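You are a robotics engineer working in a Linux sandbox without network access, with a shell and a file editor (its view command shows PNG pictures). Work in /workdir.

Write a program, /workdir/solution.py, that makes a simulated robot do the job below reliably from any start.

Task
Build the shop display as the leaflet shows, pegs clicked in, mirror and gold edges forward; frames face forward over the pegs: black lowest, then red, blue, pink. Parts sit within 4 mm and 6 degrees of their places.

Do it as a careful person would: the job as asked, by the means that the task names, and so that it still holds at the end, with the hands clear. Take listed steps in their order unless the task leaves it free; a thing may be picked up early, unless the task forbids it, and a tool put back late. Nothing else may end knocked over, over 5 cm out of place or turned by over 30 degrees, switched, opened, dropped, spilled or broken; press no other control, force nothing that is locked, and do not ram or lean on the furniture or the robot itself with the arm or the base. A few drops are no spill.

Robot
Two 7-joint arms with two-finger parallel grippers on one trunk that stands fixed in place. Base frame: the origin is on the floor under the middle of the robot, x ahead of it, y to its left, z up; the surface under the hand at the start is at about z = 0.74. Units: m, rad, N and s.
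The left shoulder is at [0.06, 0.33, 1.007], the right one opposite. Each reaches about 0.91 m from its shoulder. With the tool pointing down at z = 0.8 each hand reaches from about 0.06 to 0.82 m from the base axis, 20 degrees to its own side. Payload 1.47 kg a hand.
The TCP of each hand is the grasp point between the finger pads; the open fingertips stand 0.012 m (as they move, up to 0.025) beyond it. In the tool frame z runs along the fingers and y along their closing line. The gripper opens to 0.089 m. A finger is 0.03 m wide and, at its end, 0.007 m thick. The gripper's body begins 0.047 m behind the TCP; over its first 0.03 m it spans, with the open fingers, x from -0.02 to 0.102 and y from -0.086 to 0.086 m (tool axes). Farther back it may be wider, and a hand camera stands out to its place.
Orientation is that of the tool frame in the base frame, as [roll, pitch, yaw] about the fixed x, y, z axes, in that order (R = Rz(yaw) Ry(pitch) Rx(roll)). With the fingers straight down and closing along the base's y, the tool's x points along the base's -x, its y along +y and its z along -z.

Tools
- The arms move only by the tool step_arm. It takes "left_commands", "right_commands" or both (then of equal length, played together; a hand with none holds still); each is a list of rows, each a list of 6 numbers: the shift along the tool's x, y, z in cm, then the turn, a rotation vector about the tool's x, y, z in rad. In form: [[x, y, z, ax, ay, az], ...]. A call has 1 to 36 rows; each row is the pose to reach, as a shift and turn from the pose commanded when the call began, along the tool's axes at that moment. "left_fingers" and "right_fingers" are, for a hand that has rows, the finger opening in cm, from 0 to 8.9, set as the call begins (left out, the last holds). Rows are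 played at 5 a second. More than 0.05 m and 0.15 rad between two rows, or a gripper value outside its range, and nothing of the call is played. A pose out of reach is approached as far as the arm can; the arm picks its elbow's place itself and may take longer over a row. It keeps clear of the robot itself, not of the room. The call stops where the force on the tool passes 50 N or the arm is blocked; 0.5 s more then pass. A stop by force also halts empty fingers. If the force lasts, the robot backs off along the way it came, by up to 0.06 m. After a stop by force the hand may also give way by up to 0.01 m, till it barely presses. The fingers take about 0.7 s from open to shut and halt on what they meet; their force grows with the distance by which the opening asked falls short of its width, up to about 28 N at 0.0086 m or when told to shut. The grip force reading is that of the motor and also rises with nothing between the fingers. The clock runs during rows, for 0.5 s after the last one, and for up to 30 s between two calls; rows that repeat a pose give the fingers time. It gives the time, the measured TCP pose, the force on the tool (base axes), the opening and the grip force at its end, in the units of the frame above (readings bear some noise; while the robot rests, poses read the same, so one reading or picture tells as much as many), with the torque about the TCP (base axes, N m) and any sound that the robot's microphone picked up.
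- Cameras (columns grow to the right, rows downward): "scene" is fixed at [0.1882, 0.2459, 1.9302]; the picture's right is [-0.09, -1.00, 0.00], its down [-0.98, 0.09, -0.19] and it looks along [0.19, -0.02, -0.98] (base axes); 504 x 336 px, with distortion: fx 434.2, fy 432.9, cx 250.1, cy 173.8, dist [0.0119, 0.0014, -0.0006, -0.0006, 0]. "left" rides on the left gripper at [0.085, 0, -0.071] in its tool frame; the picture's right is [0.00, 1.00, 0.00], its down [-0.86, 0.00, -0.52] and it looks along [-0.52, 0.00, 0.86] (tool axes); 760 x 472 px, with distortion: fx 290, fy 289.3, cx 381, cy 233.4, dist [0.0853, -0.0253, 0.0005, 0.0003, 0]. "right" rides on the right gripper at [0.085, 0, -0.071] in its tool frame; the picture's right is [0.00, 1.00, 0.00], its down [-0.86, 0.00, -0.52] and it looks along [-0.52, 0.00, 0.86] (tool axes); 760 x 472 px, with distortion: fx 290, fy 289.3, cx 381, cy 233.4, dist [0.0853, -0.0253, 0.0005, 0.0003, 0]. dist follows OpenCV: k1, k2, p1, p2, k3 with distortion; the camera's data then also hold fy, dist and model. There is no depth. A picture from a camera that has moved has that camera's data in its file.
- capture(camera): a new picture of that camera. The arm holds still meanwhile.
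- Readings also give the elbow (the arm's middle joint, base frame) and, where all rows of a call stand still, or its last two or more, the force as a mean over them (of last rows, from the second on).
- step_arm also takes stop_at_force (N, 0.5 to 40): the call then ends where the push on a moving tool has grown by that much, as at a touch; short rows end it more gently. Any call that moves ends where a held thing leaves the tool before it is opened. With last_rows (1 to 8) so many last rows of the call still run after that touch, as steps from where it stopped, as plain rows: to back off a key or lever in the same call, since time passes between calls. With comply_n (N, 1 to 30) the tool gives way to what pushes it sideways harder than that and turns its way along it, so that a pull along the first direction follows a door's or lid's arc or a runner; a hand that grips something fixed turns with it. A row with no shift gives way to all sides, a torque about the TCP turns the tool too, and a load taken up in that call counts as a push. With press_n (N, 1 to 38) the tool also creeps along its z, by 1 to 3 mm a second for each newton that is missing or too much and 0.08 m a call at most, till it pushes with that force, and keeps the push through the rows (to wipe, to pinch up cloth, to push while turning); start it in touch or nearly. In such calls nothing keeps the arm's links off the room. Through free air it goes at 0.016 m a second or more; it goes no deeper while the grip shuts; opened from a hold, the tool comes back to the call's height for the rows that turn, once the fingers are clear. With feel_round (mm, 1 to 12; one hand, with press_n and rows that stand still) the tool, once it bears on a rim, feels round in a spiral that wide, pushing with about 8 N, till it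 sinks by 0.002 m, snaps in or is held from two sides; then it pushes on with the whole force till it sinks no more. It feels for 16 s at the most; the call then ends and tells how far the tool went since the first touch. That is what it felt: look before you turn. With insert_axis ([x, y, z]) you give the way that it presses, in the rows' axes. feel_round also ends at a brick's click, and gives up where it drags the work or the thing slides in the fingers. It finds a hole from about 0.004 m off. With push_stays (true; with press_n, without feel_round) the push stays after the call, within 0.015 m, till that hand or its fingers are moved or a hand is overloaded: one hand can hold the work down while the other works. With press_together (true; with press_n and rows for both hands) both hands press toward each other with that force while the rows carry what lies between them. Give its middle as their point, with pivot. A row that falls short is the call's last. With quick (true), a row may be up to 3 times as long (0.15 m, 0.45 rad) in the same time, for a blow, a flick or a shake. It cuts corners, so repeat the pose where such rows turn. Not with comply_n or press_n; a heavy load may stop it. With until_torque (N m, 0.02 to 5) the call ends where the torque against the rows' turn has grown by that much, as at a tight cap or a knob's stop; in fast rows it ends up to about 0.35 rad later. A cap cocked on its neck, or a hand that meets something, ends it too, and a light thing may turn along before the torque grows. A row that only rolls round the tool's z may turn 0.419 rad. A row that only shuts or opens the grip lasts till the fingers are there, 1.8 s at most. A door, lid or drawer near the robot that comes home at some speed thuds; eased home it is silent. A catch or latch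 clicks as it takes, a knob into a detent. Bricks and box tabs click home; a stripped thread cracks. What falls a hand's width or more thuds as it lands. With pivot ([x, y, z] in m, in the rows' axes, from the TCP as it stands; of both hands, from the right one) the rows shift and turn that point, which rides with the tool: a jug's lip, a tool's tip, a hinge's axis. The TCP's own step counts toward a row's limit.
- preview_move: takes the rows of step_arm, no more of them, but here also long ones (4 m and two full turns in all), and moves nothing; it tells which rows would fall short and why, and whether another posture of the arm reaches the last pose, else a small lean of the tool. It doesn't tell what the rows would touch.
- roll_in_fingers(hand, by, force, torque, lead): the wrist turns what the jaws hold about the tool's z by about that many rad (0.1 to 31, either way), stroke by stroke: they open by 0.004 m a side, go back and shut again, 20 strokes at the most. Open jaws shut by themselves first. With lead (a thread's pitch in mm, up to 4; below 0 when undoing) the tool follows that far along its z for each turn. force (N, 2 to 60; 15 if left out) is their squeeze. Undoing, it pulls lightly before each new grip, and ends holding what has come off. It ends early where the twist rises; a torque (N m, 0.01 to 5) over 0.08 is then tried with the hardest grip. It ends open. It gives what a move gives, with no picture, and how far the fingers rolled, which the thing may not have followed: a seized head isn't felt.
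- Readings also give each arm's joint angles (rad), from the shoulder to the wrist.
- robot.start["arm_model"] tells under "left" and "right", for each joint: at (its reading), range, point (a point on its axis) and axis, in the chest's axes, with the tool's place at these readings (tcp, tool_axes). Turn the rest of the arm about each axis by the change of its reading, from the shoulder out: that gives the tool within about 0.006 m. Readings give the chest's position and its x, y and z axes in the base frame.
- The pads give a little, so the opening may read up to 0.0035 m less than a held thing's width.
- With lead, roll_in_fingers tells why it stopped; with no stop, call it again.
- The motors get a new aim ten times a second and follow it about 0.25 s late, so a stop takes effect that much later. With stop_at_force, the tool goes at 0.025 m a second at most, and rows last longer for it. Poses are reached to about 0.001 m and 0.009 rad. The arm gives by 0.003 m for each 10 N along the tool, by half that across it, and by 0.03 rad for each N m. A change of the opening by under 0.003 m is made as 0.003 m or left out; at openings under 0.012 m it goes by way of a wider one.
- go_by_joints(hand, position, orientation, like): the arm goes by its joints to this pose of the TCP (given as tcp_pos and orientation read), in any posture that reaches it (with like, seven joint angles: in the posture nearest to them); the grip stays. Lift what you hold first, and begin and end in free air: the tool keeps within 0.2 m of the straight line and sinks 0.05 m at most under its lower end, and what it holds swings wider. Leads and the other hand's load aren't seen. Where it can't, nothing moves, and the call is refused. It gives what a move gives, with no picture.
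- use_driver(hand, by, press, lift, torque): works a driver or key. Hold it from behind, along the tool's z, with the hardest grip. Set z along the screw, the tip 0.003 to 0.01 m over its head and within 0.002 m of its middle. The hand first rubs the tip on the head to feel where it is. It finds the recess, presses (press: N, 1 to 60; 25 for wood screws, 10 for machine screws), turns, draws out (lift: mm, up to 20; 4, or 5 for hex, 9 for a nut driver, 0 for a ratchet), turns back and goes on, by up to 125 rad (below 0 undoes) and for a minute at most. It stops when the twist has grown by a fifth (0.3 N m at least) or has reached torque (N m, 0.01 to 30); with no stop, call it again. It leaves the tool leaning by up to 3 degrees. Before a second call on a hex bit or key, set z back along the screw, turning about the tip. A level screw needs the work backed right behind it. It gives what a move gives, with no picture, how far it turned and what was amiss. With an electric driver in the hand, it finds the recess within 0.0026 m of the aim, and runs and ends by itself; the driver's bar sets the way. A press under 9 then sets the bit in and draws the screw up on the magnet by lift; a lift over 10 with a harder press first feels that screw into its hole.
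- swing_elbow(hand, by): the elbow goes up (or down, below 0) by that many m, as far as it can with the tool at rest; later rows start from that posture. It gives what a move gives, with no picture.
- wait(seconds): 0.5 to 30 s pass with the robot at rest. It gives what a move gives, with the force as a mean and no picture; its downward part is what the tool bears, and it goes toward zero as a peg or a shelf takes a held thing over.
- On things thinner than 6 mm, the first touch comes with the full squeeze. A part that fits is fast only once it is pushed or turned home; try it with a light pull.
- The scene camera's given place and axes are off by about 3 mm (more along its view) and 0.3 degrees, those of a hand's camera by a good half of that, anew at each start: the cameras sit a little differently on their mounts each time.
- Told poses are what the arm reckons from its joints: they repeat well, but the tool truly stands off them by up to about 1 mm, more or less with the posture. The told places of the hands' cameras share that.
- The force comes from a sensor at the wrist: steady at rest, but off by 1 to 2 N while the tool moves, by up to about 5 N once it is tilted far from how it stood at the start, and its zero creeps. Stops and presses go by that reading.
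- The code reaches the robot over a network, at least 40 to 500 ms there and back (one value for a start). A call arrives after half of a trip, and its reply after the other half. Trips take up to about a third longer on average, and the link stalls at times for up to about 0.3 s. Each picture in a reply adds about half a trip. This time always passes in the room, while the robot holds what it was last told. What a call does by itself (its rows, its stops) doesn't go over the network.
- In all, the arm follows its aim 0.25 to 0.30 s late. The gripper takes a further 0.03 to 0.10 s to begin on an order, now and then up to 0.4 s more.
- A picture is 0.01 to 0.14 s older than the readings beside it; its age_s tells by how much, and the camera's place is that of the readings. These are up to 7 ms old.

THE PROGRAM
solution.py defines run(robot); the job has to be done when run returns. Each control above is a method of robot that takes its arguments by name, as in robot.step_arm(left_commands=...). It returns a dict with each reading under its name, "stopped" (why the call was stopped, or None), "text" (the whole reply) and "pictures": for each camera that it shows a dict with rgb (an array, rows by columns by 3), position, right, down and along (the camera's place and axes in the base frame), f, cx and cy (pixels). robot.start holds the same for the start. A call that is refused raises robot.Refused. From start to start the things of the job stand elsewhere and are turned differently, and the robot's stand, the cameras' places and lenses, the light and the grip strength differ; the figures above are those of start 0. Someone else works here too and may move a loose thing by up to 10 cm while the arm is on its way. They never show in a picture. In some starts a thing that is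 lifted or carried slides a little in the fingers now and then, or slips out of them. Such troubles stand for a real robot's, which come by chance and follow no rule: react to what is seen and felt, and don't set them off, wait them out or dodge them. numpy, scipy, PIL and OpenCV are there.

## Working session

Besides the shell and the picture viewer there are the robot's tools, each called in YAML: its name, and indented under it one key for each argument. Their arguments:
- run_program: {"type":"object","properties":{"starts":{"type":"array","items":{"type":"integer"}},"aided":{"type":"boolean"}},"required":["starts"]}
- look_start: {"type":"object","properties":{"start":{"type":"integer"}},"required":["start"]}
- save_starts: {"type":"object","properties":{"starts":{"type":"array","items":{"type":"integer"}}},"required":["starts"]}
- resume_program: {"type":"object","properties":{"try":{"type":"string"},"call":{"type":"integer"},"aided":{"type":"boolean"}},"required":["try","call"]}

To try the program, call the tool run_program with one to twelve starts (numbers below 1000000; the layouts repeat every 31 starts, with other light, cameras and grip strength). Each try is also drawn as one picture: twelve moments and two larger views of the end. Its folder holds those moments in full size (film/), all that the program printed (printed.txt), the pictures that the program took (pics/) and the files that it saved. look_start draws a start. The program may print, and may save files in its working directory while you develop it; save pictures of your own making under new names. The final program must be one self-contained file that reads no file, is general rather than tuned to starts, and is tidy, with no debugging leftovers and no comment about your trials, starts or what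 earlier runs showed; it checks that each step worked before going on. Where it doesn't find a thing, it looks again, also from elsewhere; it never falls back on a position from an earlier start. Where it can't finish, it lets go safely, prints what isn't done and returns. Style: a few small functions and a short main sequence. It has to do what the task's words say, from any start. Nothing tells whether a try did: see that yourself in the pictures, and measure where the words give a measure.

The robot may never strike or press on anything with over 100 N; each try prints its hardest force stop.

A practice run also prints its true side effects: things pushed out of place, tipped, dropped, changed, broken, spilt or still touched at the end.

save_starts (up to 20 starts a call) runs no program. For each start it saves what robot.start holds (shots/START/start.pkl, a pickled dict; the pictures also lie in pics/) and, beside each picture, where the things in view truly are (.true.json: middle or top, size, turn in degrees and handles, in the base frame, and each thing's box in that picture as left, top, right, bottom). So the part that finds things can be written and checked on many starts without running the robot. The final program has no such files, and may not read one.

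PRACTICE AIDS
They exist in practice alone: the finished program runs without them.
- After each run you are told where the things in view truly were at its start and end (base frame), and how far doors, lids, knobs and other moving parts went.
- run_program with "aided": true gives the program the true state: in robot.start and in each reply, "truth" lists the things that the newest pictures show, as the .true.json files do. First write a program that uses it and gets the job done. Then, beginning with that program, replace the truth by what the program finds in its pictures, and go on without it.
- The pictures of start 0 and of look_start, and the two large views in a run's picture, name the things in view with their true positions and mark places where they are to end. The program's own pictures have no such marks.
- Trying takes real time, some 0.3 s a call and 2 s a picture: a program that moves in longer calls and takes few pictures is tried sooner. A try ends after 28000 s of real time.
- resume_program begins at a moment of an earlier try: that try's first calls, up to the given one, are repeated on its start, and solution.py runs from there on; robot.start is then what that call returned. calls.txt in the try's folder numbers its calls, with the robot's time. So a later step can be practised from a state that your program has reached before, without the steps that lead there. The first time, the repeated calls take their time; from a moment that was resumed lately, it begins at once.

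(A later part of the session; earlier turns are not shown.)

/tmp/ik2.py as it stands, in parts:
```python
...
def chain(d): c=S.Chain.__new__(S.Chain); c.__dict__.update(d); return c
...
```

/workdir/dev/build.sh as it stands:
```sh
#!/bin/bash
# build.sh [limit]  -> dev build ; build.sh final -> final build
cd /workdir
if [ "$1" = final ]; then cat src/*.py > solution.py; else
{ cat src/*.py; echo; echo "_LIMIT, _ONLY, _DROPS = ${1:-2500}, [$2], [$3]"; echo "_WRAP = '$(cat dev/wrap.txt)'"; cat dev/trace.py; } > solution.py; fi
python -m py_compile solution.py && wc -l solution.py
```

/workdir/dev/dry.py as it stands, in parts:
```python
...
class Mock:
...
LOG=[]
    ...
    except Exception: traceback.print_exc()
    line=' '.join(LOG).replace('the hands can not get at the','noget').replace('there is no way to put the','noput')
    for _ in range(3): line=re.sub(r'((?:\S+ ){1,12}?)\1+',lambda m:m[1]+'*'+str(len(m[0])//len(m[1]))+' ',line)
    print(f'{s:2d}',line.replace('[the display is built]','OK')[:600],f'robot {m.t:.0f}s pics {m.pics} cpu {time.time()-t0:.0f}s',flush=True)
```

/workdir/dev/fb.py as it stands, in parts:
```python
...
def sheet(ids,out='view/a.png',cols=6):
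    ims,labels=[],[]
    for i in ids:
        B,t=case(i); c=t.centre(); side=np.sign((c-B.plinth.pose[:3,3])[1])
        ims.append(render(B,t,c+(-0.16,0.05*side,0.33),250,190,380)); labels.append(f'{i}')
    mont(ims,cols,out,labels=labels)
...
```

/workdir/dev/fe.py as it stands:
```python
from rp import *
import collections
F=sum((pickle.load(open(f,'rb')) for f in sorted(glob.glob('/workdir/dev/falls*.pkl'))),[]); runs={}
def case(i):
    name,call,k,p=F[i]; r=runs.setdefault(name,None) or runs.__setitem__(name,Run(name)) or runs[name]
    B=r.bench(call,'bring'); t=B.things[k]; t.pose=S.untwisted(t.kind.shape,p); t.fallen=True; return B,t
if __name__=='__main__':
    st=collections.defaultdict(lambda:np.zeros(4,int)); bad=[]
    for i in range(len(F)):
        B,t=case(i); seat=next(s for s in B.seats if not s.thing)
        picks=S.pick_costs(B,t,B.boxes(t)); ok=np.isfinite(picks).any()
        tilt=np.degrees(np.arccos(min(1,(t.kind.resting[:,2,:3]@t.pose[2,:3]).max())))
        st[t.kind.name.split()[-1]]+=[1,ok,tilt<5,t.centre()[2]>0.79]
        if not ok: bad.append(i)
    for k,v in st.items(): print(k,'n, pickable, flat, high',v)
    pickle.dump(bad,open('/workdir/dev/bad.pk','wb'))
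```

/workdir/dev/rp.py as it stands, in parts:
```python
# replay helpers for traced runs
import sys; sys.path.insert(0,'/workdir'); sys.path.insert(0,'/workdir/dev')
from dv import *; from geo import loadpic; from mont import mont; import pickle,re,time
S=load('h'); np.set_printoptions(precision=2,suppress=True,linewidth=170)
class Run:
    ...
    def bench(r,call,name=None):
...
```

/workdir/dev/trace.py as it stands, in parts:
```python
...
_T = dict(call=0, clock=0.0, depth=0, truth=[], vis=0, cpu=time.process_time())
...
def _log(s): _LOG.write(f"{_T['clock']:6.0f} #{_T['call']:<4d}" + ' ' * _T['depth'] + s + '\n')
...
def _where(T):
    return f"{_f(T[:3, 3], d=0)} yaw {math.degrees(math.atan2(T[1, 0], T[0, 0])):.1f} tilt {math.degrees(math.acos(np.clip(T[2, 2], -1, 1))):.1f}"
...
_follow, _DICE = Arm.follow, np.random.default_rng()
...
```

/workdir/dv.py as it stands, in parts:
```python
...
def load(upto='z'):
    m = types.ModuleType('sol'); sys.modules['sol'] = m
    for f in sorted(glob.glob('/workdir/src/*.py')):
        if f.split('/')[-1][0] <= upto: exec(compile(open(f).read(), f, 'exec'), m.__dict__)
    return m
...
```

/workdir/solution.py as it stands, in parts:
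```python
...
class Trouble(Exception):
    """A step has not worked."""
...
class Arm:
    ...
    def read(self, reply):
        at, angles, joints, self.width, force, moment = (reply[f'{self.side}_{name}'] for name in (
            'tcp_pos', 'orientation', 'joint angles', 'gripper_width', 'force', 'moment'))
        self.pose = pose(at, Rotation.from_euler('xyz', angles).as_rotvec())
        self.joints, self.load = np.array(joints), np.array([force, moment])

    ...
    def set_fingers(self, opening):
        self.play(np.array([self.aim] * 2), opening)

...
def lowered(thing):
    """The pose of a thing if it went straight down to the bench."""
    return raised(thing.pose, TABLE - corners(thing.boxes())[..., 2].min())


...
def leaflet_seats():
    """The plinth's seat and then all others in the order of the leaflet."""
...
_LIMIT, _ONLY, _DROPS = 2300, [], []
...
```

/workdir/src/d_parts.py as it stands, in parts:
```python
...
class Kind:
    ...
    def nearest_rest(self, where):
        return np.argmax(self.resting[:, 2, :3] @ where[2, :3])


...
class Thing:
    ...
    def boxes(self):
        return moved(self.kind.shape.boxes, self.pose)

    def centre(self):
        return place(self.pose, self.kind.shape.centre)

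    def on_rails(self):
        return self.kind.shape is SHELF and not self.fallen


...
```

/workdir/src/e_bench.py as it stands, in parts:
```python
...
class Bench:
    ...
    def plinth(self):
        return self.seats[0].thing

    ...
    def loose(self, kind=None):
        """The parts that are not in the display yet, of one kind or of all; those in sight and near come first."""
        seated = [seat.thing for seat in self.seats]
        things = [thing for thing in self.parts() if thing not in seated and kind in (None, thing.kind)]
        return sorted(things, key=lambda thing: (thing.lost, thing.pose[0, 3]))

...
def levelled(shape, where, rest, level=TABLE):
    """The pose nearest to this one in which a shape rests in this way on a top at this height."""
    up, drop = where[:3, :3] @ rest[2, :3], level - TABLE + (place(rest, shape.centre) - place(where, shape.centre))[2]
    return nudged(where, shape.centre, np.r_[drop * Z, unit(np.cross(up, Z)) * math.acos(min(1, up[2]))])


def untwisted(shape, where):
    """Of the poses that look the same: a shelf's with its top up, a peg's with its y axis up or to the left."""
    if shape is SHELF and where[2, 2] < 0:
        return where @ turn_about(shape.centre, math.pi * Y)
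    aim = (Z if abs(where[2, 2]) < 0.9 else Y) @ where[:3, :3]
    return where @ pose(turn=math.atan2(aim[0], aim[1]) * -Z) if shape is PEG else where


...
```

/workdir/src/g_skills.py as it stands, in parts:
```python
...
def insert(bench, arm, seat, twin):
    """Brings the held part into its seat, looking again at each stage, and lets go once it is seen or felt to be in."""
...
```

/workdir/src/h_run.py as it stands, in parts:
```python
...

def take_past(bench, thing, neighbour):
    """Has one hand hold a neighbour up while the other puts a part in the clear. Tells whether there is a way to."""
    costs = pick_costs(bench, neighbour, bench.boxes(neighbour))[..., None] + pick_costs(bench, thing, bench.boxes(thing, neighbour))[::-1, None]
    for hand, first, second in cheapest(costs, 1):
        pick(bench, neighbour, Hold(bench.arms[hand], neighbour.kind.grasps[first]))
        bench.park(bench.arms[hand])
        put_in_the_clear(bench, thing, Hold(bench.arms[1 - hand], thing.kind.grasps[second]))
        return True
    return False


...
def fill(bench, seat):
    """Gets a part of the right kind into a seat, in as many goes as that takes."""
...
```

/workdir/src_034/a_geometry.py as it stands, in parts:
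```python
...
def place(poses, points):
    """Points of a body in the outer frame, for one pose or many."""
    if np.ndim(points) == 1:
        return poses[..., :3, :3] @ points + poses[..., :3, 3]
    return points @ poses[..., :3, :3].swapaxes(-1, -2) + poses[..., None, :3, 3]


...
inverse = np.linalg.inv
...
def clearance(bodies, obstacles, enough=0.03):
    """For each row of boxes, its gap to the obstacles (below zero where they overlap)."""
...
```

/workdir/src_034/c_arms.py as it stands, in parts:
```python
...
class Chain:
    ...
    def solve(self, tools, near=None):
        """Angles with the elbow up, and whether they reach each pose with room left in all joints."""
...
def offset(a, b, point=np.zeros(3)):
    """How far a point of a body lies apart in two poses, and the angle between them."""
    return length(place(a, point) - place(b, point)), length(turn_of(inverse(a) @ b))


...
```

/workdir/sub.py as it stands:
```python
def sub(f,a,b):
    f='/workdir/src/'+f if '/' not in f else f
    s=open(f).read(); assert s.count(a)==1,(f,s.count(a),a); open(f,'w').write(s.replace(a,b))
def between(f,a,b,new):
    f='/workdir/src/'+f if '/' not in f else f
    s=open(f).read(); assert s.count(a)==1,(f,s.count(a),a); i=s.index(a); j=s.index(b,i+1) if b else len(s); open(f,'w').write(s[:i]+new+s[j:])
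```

```bash
cd /workdir; cat dv.py | head -20; cat > dev/dry2.py <<'E'
# mock recovery: python dev/dry2.py RUN:call | index | a-b/step
import sys; sys.path.insert(0,'/workdir'); sys.path.insert(0,'/workdir/dev')
A=sys.argv[1:]; sys.argv=['x']
import dry; from dry import *
import rp; rp.S=S
import fe; fe.S=S
for n in ('take_past',):
    f=getattr(S,n); setattr(S,n,(lambda f:lambda *a:(LOG.append('PAST:'+a[2].kind.name[:3]),f(*a))[1])(f))
def seek(B,t):
    LOG.append('seek'); t.lost=False
    rest=t.kind.resting[t.kind.nearest_rest(t.pose)]
    if getattr(t,'was',None) is not None and S.offset(t.pose,t.was)[0]>0.01 and not t.on_rails(): t.pose=S.untwisted(t.kind.shape,S.levelled(t.kind.shape,t.pose,rest))
    t.was=t.pose
S.seek=seek
def go(B,t,label):
    m=Mock(B); LOG.clear(); t0=time.time()
    for a in B.arms:
        a.robot=m; a.held=None; a.aim=a.pose=a.rest(); a.joints=a.chain.solve(a.aim[None])[0][0]; m.state[a.side]=[a.aim.copy(),a.joints.copy(),0.089]; a.width=0.089
    t.was=t.pose; t.lost=False
    try:
        for seat in B.seats[1:]:
            if t in [s.thing for s in B.seats]: break
            if not seat.thing: S.fill(B,seat)
        ok='OK  '
    except S.Trouble as e: ok='FAIL'
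    except Exception: traceback.print_exc(); ok='ERR '
    line=' '.join(LOG).replace('the hands can not get at the','noget')
    for _ in range(3): line=re.sub(r'((?:\S+ ){1,12}?)\1+',lambda m:m[1]+'*'+str(len(m[0])//len(m[1]))+' ',line)
    print(ok,label,t.kind.name,line[:300],f'robot {m.t:.0f}s cpu {time.time()-t0:.0f}s',flush=True)
for a in A:
    if ':' in a:
        n,c=a.split(':'); B=rp.Run(n).bench(int(c),'bring'); go(B,[t for t in B.loose() if t.fallen][0],a)
    else:
        ids=range(*map(int,re.split('[-/]',a))) if '-' in a else [int(a)]
        for i in ids:
            if i<len(fe.F): B,t=fe.case(i); c=(t.centre()*1000).round(); go(B,t,f'{i} {c}')
E
OMP_NUM_THREADS=1 timeout 500 python dev/dry2.py 034_127:173; python - <<'E'
import pickle,glob,collections
F=sum((pickle.load(open(f,'rb')) for f in sorted(glob.glob('/workdir/dev/falls*.pkl'))),[])
print(len(F),collections.Counter(f[0] for f in F))
E
ls dev
```

```text
# dev helpers: load the source parts as one module, truth poses, overlays
import glob, numpy as np, cv2, math, types, sys
def load(upto='z'):
    m = types.ModuleType('sol'); sys.modules['sol'] = m
    for f in sorted(glob.glob('/workdir/src/*.py')):
        if f.split('/')[-1][0] <= upto: exec(compile(open(f).read(), f, 'exec'), m.__dict__)
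    return m
def true_pose(S, t):
    n = t['name']; yaw = math.radians(t['yaw']); c = np.array(t['centre'], float)
    for key, shape, off in (('plinth', S.PLINTH, 0), ('side', S.PANEL, -math.pi / 2), ('shelf', S.SHELF, 0), ('mirror', S.MIRROR, 0), ('header', S.HEADER, 0), ('plate', S.PLATE, 0)):
        if key in n:
            T = S.pose(turn=[0, 0, yaw + off]); T[:3, 3] = c - T[:3, :3] @ shape.centre
            T[2, 3] = t['foot_top_z'][0]
            return key, shape, T
    if 'frame' in n: return 'frame', S.FRAMES['blue'], S.pose([c[0], c[1], t['foot_top_z'][0]], [0, 0, yaw])
    if 'peg' in n:
        T = S.pose(turn=[0, 0, yaw]) @ S.pose(turn=[0, math.radians(t['tilt']), 0]); T[:3, 3] = c + [0, 0, 0.0005] - T[:3, :3] @ S.PEG.centre
        return 'peg', S.PEG, T
def green_level(pics):
    c = np.concatenate([p['rgb'][::4, ::4].reshape(-1, 3) for p in pics]).astype(float)
OK   034_127:173 peg UNBLOCK:peg ASIDE:blu put LIFT:peg DRAG:peg UNBLOCK:peg ASIDE:mir PAST:mir put *2 go seek H peg *2 go robot 226s cpu 58s
867 Counter({np.str_('029_start58'): 72, np.str_('030_start78'): 66, np.str_('030_start73'): 60, np.str_('030_start65'): 59, np.str_('029_start54'): 48, np.str_('029_start60'): 48, np.str_('029_start50'): 42, np.str_('029_start59'): 42, np.str_('030_start64'): 42, np.str_('029_start52'): 42, np.str_('029_start47'): 36, np.str_('030_start66'): 35, np.str_('029_start32'): 35, np.str_('030_start88'): 30, np.str_('030_start69'): 30, np.str_('030_start77'): 30, np.str_('030_start74'): 24, np.str_('029_start49'): 24, np.str_('030_start62'): 24, np.str_('029_start56'): 18, np.str_('029_start55'): 18, np.str_('030_start76'): 18, np.str_('029_start57'): 18, np.str_('030_start82'): 6})
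bad.pk
both.sh
build.sh
col.pk
col.py
col2.py
cs.py
cs2.py
cs3.py
dry.py
dry2.py
ev.py
exp17.py
exp27.py
falls.py
falls1.pkl
fb.py
fe.py
fr.py
fv.py
hp.py
hue.py
ins.py
kin.py
lg.py
lib0.py
lib1.py
off.py
pegs.py
pegs2.py
rest.pk
rp.py
sr.py
sr2.py
sv.py
sv2.py
sv3.py
t1.py
t2.py
t3.py
t4.py
t5.py
t57.py
t57b.py
t57c.py
t6.py
t64.py
t7.py
t77.py
t78.py
t78b.py
t8.py
tm.py
topview.py
trace.py
why.py
widths.py
wrap.txt
```

```bash
cd /workdir; cat dev/both.sh; export OMP_NUM_THREADS=1; (python dev/dry.py $(seq 0 2 30) > /tmp/dA.txt 2>&1 &) ; timeout 570 python dev/dry.py $(seq 1 2 29) > /tmp/dB.txt 2>&1; cat /tmp/dA.txt /tmp/dB.txt | sort -n | cut -c1-330
```

```text
#!/bin/bash
# both.sh script starts...
s=$1; shift; a=(); b=(); k=0
for x in "$@"; do if ((k++%2)); then b+=($x); else a+=($x); fi; done
export OMP_NUM_THREADS=1
python $s ${a[@]} > /tmp/s0.txt 2>&1 & python $s ${b[@]} > /tmp/s1.txt 2>&1; wait; cat /tmp/s0.txt /tmp/s1.txt
 0 sid *2 go she *4 put H peg go H peg *2 go put H peg mir hea nam bla red blu pin go OK robot 827s pics 122 cpu 40s
 1 sid *2 she *4 put *2 H peg go H peg *2 put H peg go mir hea nam bla red blu noroute go pin noroute *9 go *2 OK robot 840s pics 124 cpu 53s
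 2 ASIDE:peg put sid *2 she *4 H peg *4 go mir hea go nam bla red blu pin go OK robot 787s pics 117 cpu 36s
 3 ASIDE:peg put *2 sid *2 DRAW[-109.  -27.]1 she *4 go put H peg *2 go H peg *2 mir go hea noroute go nam bla red blu pin go OK robot 880s pics 125 cpu 88s
 4 sid *2 she *4 H peg put *3 H peg go *2 H peg mir hea nam bla red blu put go noroute *2 go pin go OK robot 859s pics 127 cpu 44s
 5 ASIDE:peg put sid *2 she *4 H peg *2 go H peg go put H peg mir hea go nam bla red go blu pin go OK robot 841s pics 120 cpu 43s
 6 sid *2 noroute go she *2 *2 go put *2 H peg *3 put go H peg mir hea nam go bla red blu put pin go OK robot 879s pics 128 cpu 50s
 7 ASIDE:peg put *2 H sid go H sid DRAW[-118.    2.]0 she *4 H peg H noroute *2 go peg put H peg go *2 mir hea nam go bla red blu put go pin go OK robot 1029s pics 137 cpu 88s
 8 sid *2 DRAW[-34.  -3.]0 she *4 H peg put H peg *2 go H peg mir go put hea nam bla go red blu pin go *2 OK robot 847s pics 124 cpu 78s
 9 sid *2 she *4 H peg *2 put H peg put H noroute *3 [the right hand found no way] put H peg mir go hea nam bla red blu pin OK robot 809s pics 122 cpu 44s
10 ASIDE:peg put sid *2 she *4 go H peg *3 go put H peg go mir hea nam go bla go red blu noroute *2 go put pin go OK robot 836s pics 125 cpu 42s
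11 ASIDE:peg put sid *2 she *4 H peg go H peg *3 mir hea nam bla red blu pin go OK robot 812s pics 117 cpu 40s
12 sid *2 DRAW[-51.  -2.]-4 she *4 go H peg *2 put *2 go H peg *2 mir hea go nam bla go red blu pin OK robot 868s pics 124 cpu 74s
13 sid *2 DRAW[-87.  11.]-0 she *4 H peg *2 put H peg go put H peg mir hea nam bla red blu pin go OK robot 807s pics 123 cpu 77s
14 ASIDE:peg put ASIDE:peg go put sid *2 DRAW[-76.   7.]1 she *4 go H peg *3 go put H peg mir hea nam bla red blu pin go OK robot 883s pics 128 cpu 93s
15 UNBLOCK:she sid *2 UNBLOCK:she DRAW[-72. -11.]-0 UNBLOCK:she *4 UNBLOCK:she DRAG:she l[  0. -90.   0.][-8. 10. 16.][ 0.7  0.  -0.7] she H peg go *2 peg go H peg mir hea nam bla red go noroute *2 blu go pin go OK robot 785s pics 115 cpu 79s
17 sid *2 she *4 H peg put H peg go H peg *2 mir hea nam bla red blu pin OK robot 767s pics 118 cpu 42s
```

```bash
cd /workdir; export OMP_NUM_THREADS=1; timeout 570 python dev/dry.py $(seq 19 2 29) > /tmp/dB.txt 2>&1; sleep 20; cat /tmp/dA.txt /tmp/dB.txt | sort -n | awk '$1>15' | cut -c1-330
```

```text
16 ASIDE:peg put UNBLOCK:she *2 go sid *2 UNBLOCK:she DRAW[-70.  -4.]-8 UNBLOCK:she DRAW[-95. -10.]-7 UNBLOCK:she *4 UNBLOCK:she DRAG:she l[  -0. -110.    0.][ 6. 11. 16.][ 0.7 -0.2 -0.7] she H peg go put *2 H peg *3 mir hea nam bla red blu pin noroute go *2 OK robot 883s pics 127 cpu 113s
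18 sid *2 she *4 put H peg *4 mir hea nam bla red blu pin go OK robot 789s pics 118 cpu 36s
19 sid *2 she *4 H peg go put *3 H peg mir hea nam bla go red go blu put pin go OK robot 901s pics 126 cpu 40s
20 sid *2 DRAW[-37.   8.]-4 she *4 go H peg put go H peg *2 go mir noroute go hea nam bla red blu pin noroute *2 go OK robot 851s pics 124 cpu 80s
21 sid *2 she *4 put H peg go H peg *2 mir hea nam bla red blu pin go OK robot 803s pics 121 cpu 41s
22 sid noroute *2 sid she *4 put peg H peg go put *2 H peg *2 mir go hea nam bla red go blu go [there is no room round the pink frame] *2 go put pin go OK robot 873s pics 129 cpu 46s
23 sid *2 she *4 put H peg go *3 put go H peg mir hea nam go bla noroute *2 go red blu put pin OK robot 939s pics 128 cpu 39s
24 sid *2 she *4 put H peg go *2 put H peg *2 mir hea nam bla go red blu pin noroute *2 go *2 OK robot 831s pics 122 cpu 40s
25 sid *2 she *4 put *2 H peg *4 mir hea nam bla red blu pin go OK robot 808s pics 121 cpu 37s
26 sid *2 she *4 go H peg put H peg *2 go H peg go mir hea nam go put bla red blu go pin go OK robot 849s pics 121 cpu 35s
27 sid *2 go she *4 H peg *2 go H peg *2 mir hea nam bla red blu pin OK robot 745s pics 114 cpu 34s
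29 sid *2 she *4 go H peg *2 put H peg go *2 mir hea nam bla go red blu put pin OK robot 910s pics 127 cpu 39s
```

```bash
cd /workdir; export OMP_NUM_THREADS=1; tail -2 /tmp/dA.txt | cut -c1-200; python - <<'E'
import pickle,random
bad=pickle.load(open('/workdir/dev/bad.pk','rb')); print(len(bad)); random.seed(1); random.shuffle(bad)
open('/tmp/b0','w').write(' '.join(map(str,bad[0::2]))); open('/tmp/b1','w').write(' '.join(map(str,bad[1::2])))
E
(timeout 540 python dev/dry2.py $(cat /tmp/b0) > /tmp/fA.txt 2>&1 &) ; timeout 540 python dev/dry2.py $(cat /tmp/b1) > /tmp/fB.txt 2>&1; cat /tmp/fA.txt /tmp/fB.txt | sort | cut -c1-250
```

```text
26 sid *2 she *4 go H peg put H peg *2 go H peg go mir hea nam go put bla red blu go pin go OK robot 849s pics 121 cpu 35s
28 sid *2 she *4 H peg go H peg *3 mir hea nam put bla red noroute *2 go blu pin OK robot 792s pics 118 cpu 39s
195
FAIL 110 [815. 132. 754.] header UNBLOCK:hea LIFT:hea DRAG:hea [noget header] seek *15 UNBLOCK:hea LIFT:hea DRAG:hea [noget header] robot 0s cpu 18s
FAIL 150 [479. 144. 750.] peg UNBLOCK:peg LIFT:peg DRAG:peg [noget peg] seek *2 H peg UNBLOCK:peg LIFT:peg DRAG:peg [noget peg] seek *15 UNBLOCK:peg LIFT:peg DRAG:peg [noget peg] robot 69s cpu 106s
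FAIL 178 [557. 140. 754.] name plate UNBLOCK:nam LIFT:nam DRAG:nam [noget name plate] seek *15 UNBLOCK:nam LIFT:nam DRAG:nam [noget name plate] robot 0s cpu 20s
FAIL 68 [452.  26. 754.] name plate UNBLOCK:nam LIFT:nam DRAG:nam [noget name plate] seek *15 UNBLOCK:nam LIFT:nam DRAG:nam [noget name plate] robot 0s cpu 14s
FAIL 91 [547.  97. 746.] peg UNBLOCK:peg LIFT:peg DRAG:peg [noget peg] seek *15 UNBLOCK:peg LIFT:peg DRAG:peg [noget peg] robot 0s cpu 177s
OK   122 [ 707. -116.  752.] name plate UNBLOCK:nam LIFT:nam DRAG:nam r[  0.  31. -39.][-28. -13.  51.][ 0.1 -0.  -1. ] UNBLOCK:nam LIFT:nam put seek H nam go robot 92s cpu 7s
OK   127 [438.  59. 746.] header UNBLOCK:hea LIFT:hea DRAG:hea l[-110.    0.   -0.][80. 11. 20.][ 0.3  0.5 -0.8] H hea robot 61s cpu 7s
OK   174 [580. -79. 744.] name plate UNBLOCK:nam ASIDE:blu put H nam go robot 95s cpu 4s
OK   269 [583.  10. 763.] peg UNBLOCK:peg ASIDE:mir PAST:mir put *2 seek put H peg robot 165s cpu 8s
OK   344 [480. 288. 760.] shelf UNBLOCK:she LIFT:she DRAG:she l[-110.   -0.   -0.][96. -1. 15.][ 0.1 -0.7 -0.7] she robot 25s cpu 2s
OK   458 [716. -12. 746.] peg UNBLOCK:peg ASIDE:mir PAST:mir put *2 go seek H peg robot 132s cpu 7s
OK   528 [610. 213. 754.] shelf UNBLOCK:she LIFT:she DRAG:she l[190.  -2.   5.][-116.    2.    8.][ 0.2 -0.4 -0.9] she robot 34s cpu 2s
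OK   535 [689. 344. 753.] shelf UNBLOCK:she LIFT:she put seek she robot 42s cpu 1s
OK   561 [487.  82. 755.] red frame UNBLOCK:red LIFT:red DRAG:red r[250.  -3.   2.][-59.  21.  22.][-0.   0.6 -0.8] UNBLOCK:red LIFT:red put seek H red go robot 102s cpu 6s
OK   607 [567. 312. 756.] shelf UNBLOCK:she LIFT:she DRAG:she l[-210.  -12.    0.][115.  -8.   8.][ 0.2 -0.7 -0.7] she robot 24s cpu 2s
OK   626 [456.  33. 755.] pink frame UNBLOCK:pin LIFT:pin DRAG:pin [noget pink frame] seek *2 UNBLOCK:pin LIFT:pin noroute go put noroute seek H pin robot 115s cpu 17s
OK   695 [565. 449. 765.] shelf UNBLOCK:she LIFT:she put seek she robot 48s cpu 2s
OK   745 [701. -82. 746.] peg UNBLOCK:peg ASIDE:bla put LIFT:peg put seek H peg robot 112s cpu 8s
OK   746 [627. -89. 746.] peg UNBLOCK:peg ASIDE:bla put *2 H peg robot 111s cpu 6s
OK   768 [637. -20. 746.] peg UNBLOCK:peg ASIDE:blu put H peg robot 91s cpu 5s
OK   775 [633. 373. 757.] shelf UNBLOCK:she LIFT:she DRAG:she l[130.   2.   3.][-100.    1.   13.][-0.1 -0.4 -0.9] she robot 24s cpu 2s
OK   79 [514.  54. 763.] peg UNBLOCK:peg LIFT:peg put noroute seek H peg robot 93s cpu 10s
OK   811 [462.  70. 821.] peg UNBLOCK:peg LIFT:peg put seek H peg robot 97s cpu 5s
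OK   816 [373. 153. 764.] peg UNBLOCK:peg LIFT:peg put seek H peg go robot 106s cpu 5s
OK   817 [374. 158. 764.] peg UNBLOCK:peg LIFT:peg put seek H peg *2 go H peg robot 236s cpu 11s
```

```bash
cd /workdir/dev; OMP_NUM_THREADS=1 python - <<'E'
import os; os.chdir('/workdir'); import sys; sys.path.insert(0,'/workdir/dev')
from fb import *
sheet([110,150,178,68,91,626],cols=3)
for i in (110,150,178,68,91):
    B,t=case(i); print(i,t.kind.name,S.place(S.inverse(B.plinth.pose),t.centre())*1000,(S.inverse(B.plinth.pose)@t.pose)[:3,:3].T.ravel(),'overlap',S.clearance(t.boxes()[None],B.boxes(t))*1000)
E
```

```text
110 header [ -4.64 153.32  14.19] [-1.    0.05 -0.    0.02  0.42  0.91  0.04  0.91 -0.42] overlap [1.16]
150 peg [105.84  16.01  11.4 ] [-0. -1. -0. -1.  0.  0. -0.  0. -1.] overlap [1.53]
178 name plate [110.42  -5.86  13.89] [ 0.07 -1.   -0.    0.74  0.05  0.67 -0.67 -0.05  0.74] overlap [0.6]
68 name plate [109.25 -17.39  13.43] [ 0.04 -1.   -0.    0.7   0.02  0.72 -0.72 -0.03  0.7 ] overlap [0.07]
91 peg [105.11  22.05   7.02] [ 0.99 -0.12  0.   -0.   -0.    1.   -0.12 -0.99 -0.  ] overlap [0.09]
```

View /workdir/view/a.png

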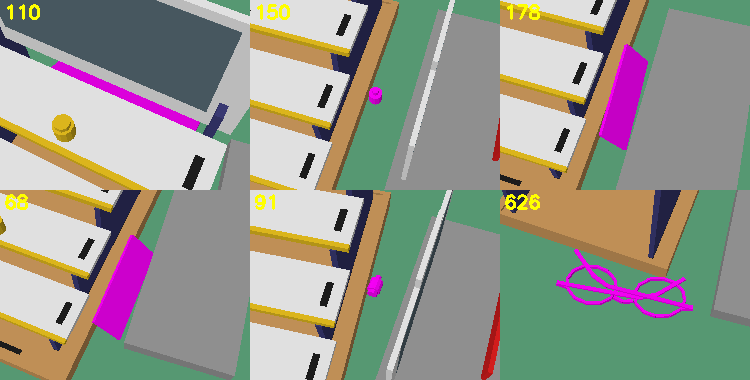

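```bash
cd /workdir; cat > /tmp/e2.py <<'E'
from sub import *
between('/workdir/dev/trace.py','def _dropping(arm, path, opening):','Arm.follow = _dropping','''if _DROPS == [-1]: _DROPS = [int(k) for k in _DICE.choice(np.arange(1, 18), 2, replace=False)]
_LIFT = {k: _DICE.random() < 0.3 for k in _DROPS}
def _drop(arm):
    _DROPS.remove(_T['index']); _log('FORCED DROP ' + _where(arm.held.pose)); print('forced drop', arm.held.kind.name)
    thing, arm.held = arm.held, None; arm.set_fingers(arm.width + 0.02); arm.robot.wait(seconds=1)
    thing.fallen, thing.lost, thing.pose = True, True, lowered(thing); arm.set_fingers(0.03)
    raise Trouble(f'the {thing.kind.name} slipped out of the fingers')
def _due(arm): return arm.held and _T.get('index') in _DROPS and arm.held.kind is leaflet_seats()[_T['index']].kind
_pick = pick
def pick(bench, thing, hold):
    _pick(bench, thing, hold)
    if _due(hold.arm) and _LIFT[_T['index']]: _drop(hold.arm)
def _dropping(arm, path, opening):
    if _due(arm) and len(path) > 7:
        _follow(arm, path[:max(2, int(len(path) * _DICE.uniform(0.05, 0.95)))], opening); _drop(arm)
    return _follow(arm, path, opening)
''')
E
PYTHONPATH=/workdir python /tmp/e2.py; echo -n " take_past put_in_the_clear" >> dev/wrap.txt; dev/build.sh 1850 "" -1; rm -rf src_035; cp -r src src_035; OMP_NUM_THREADS=1 python -c "
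import os; os.chdir('/tmp'); exec(open('/workdir/solution.py').read()); print(_DROPS,_LIFT)"
```

```text
2401 solution.py
[7, 16] {7: False, 16: False}
```

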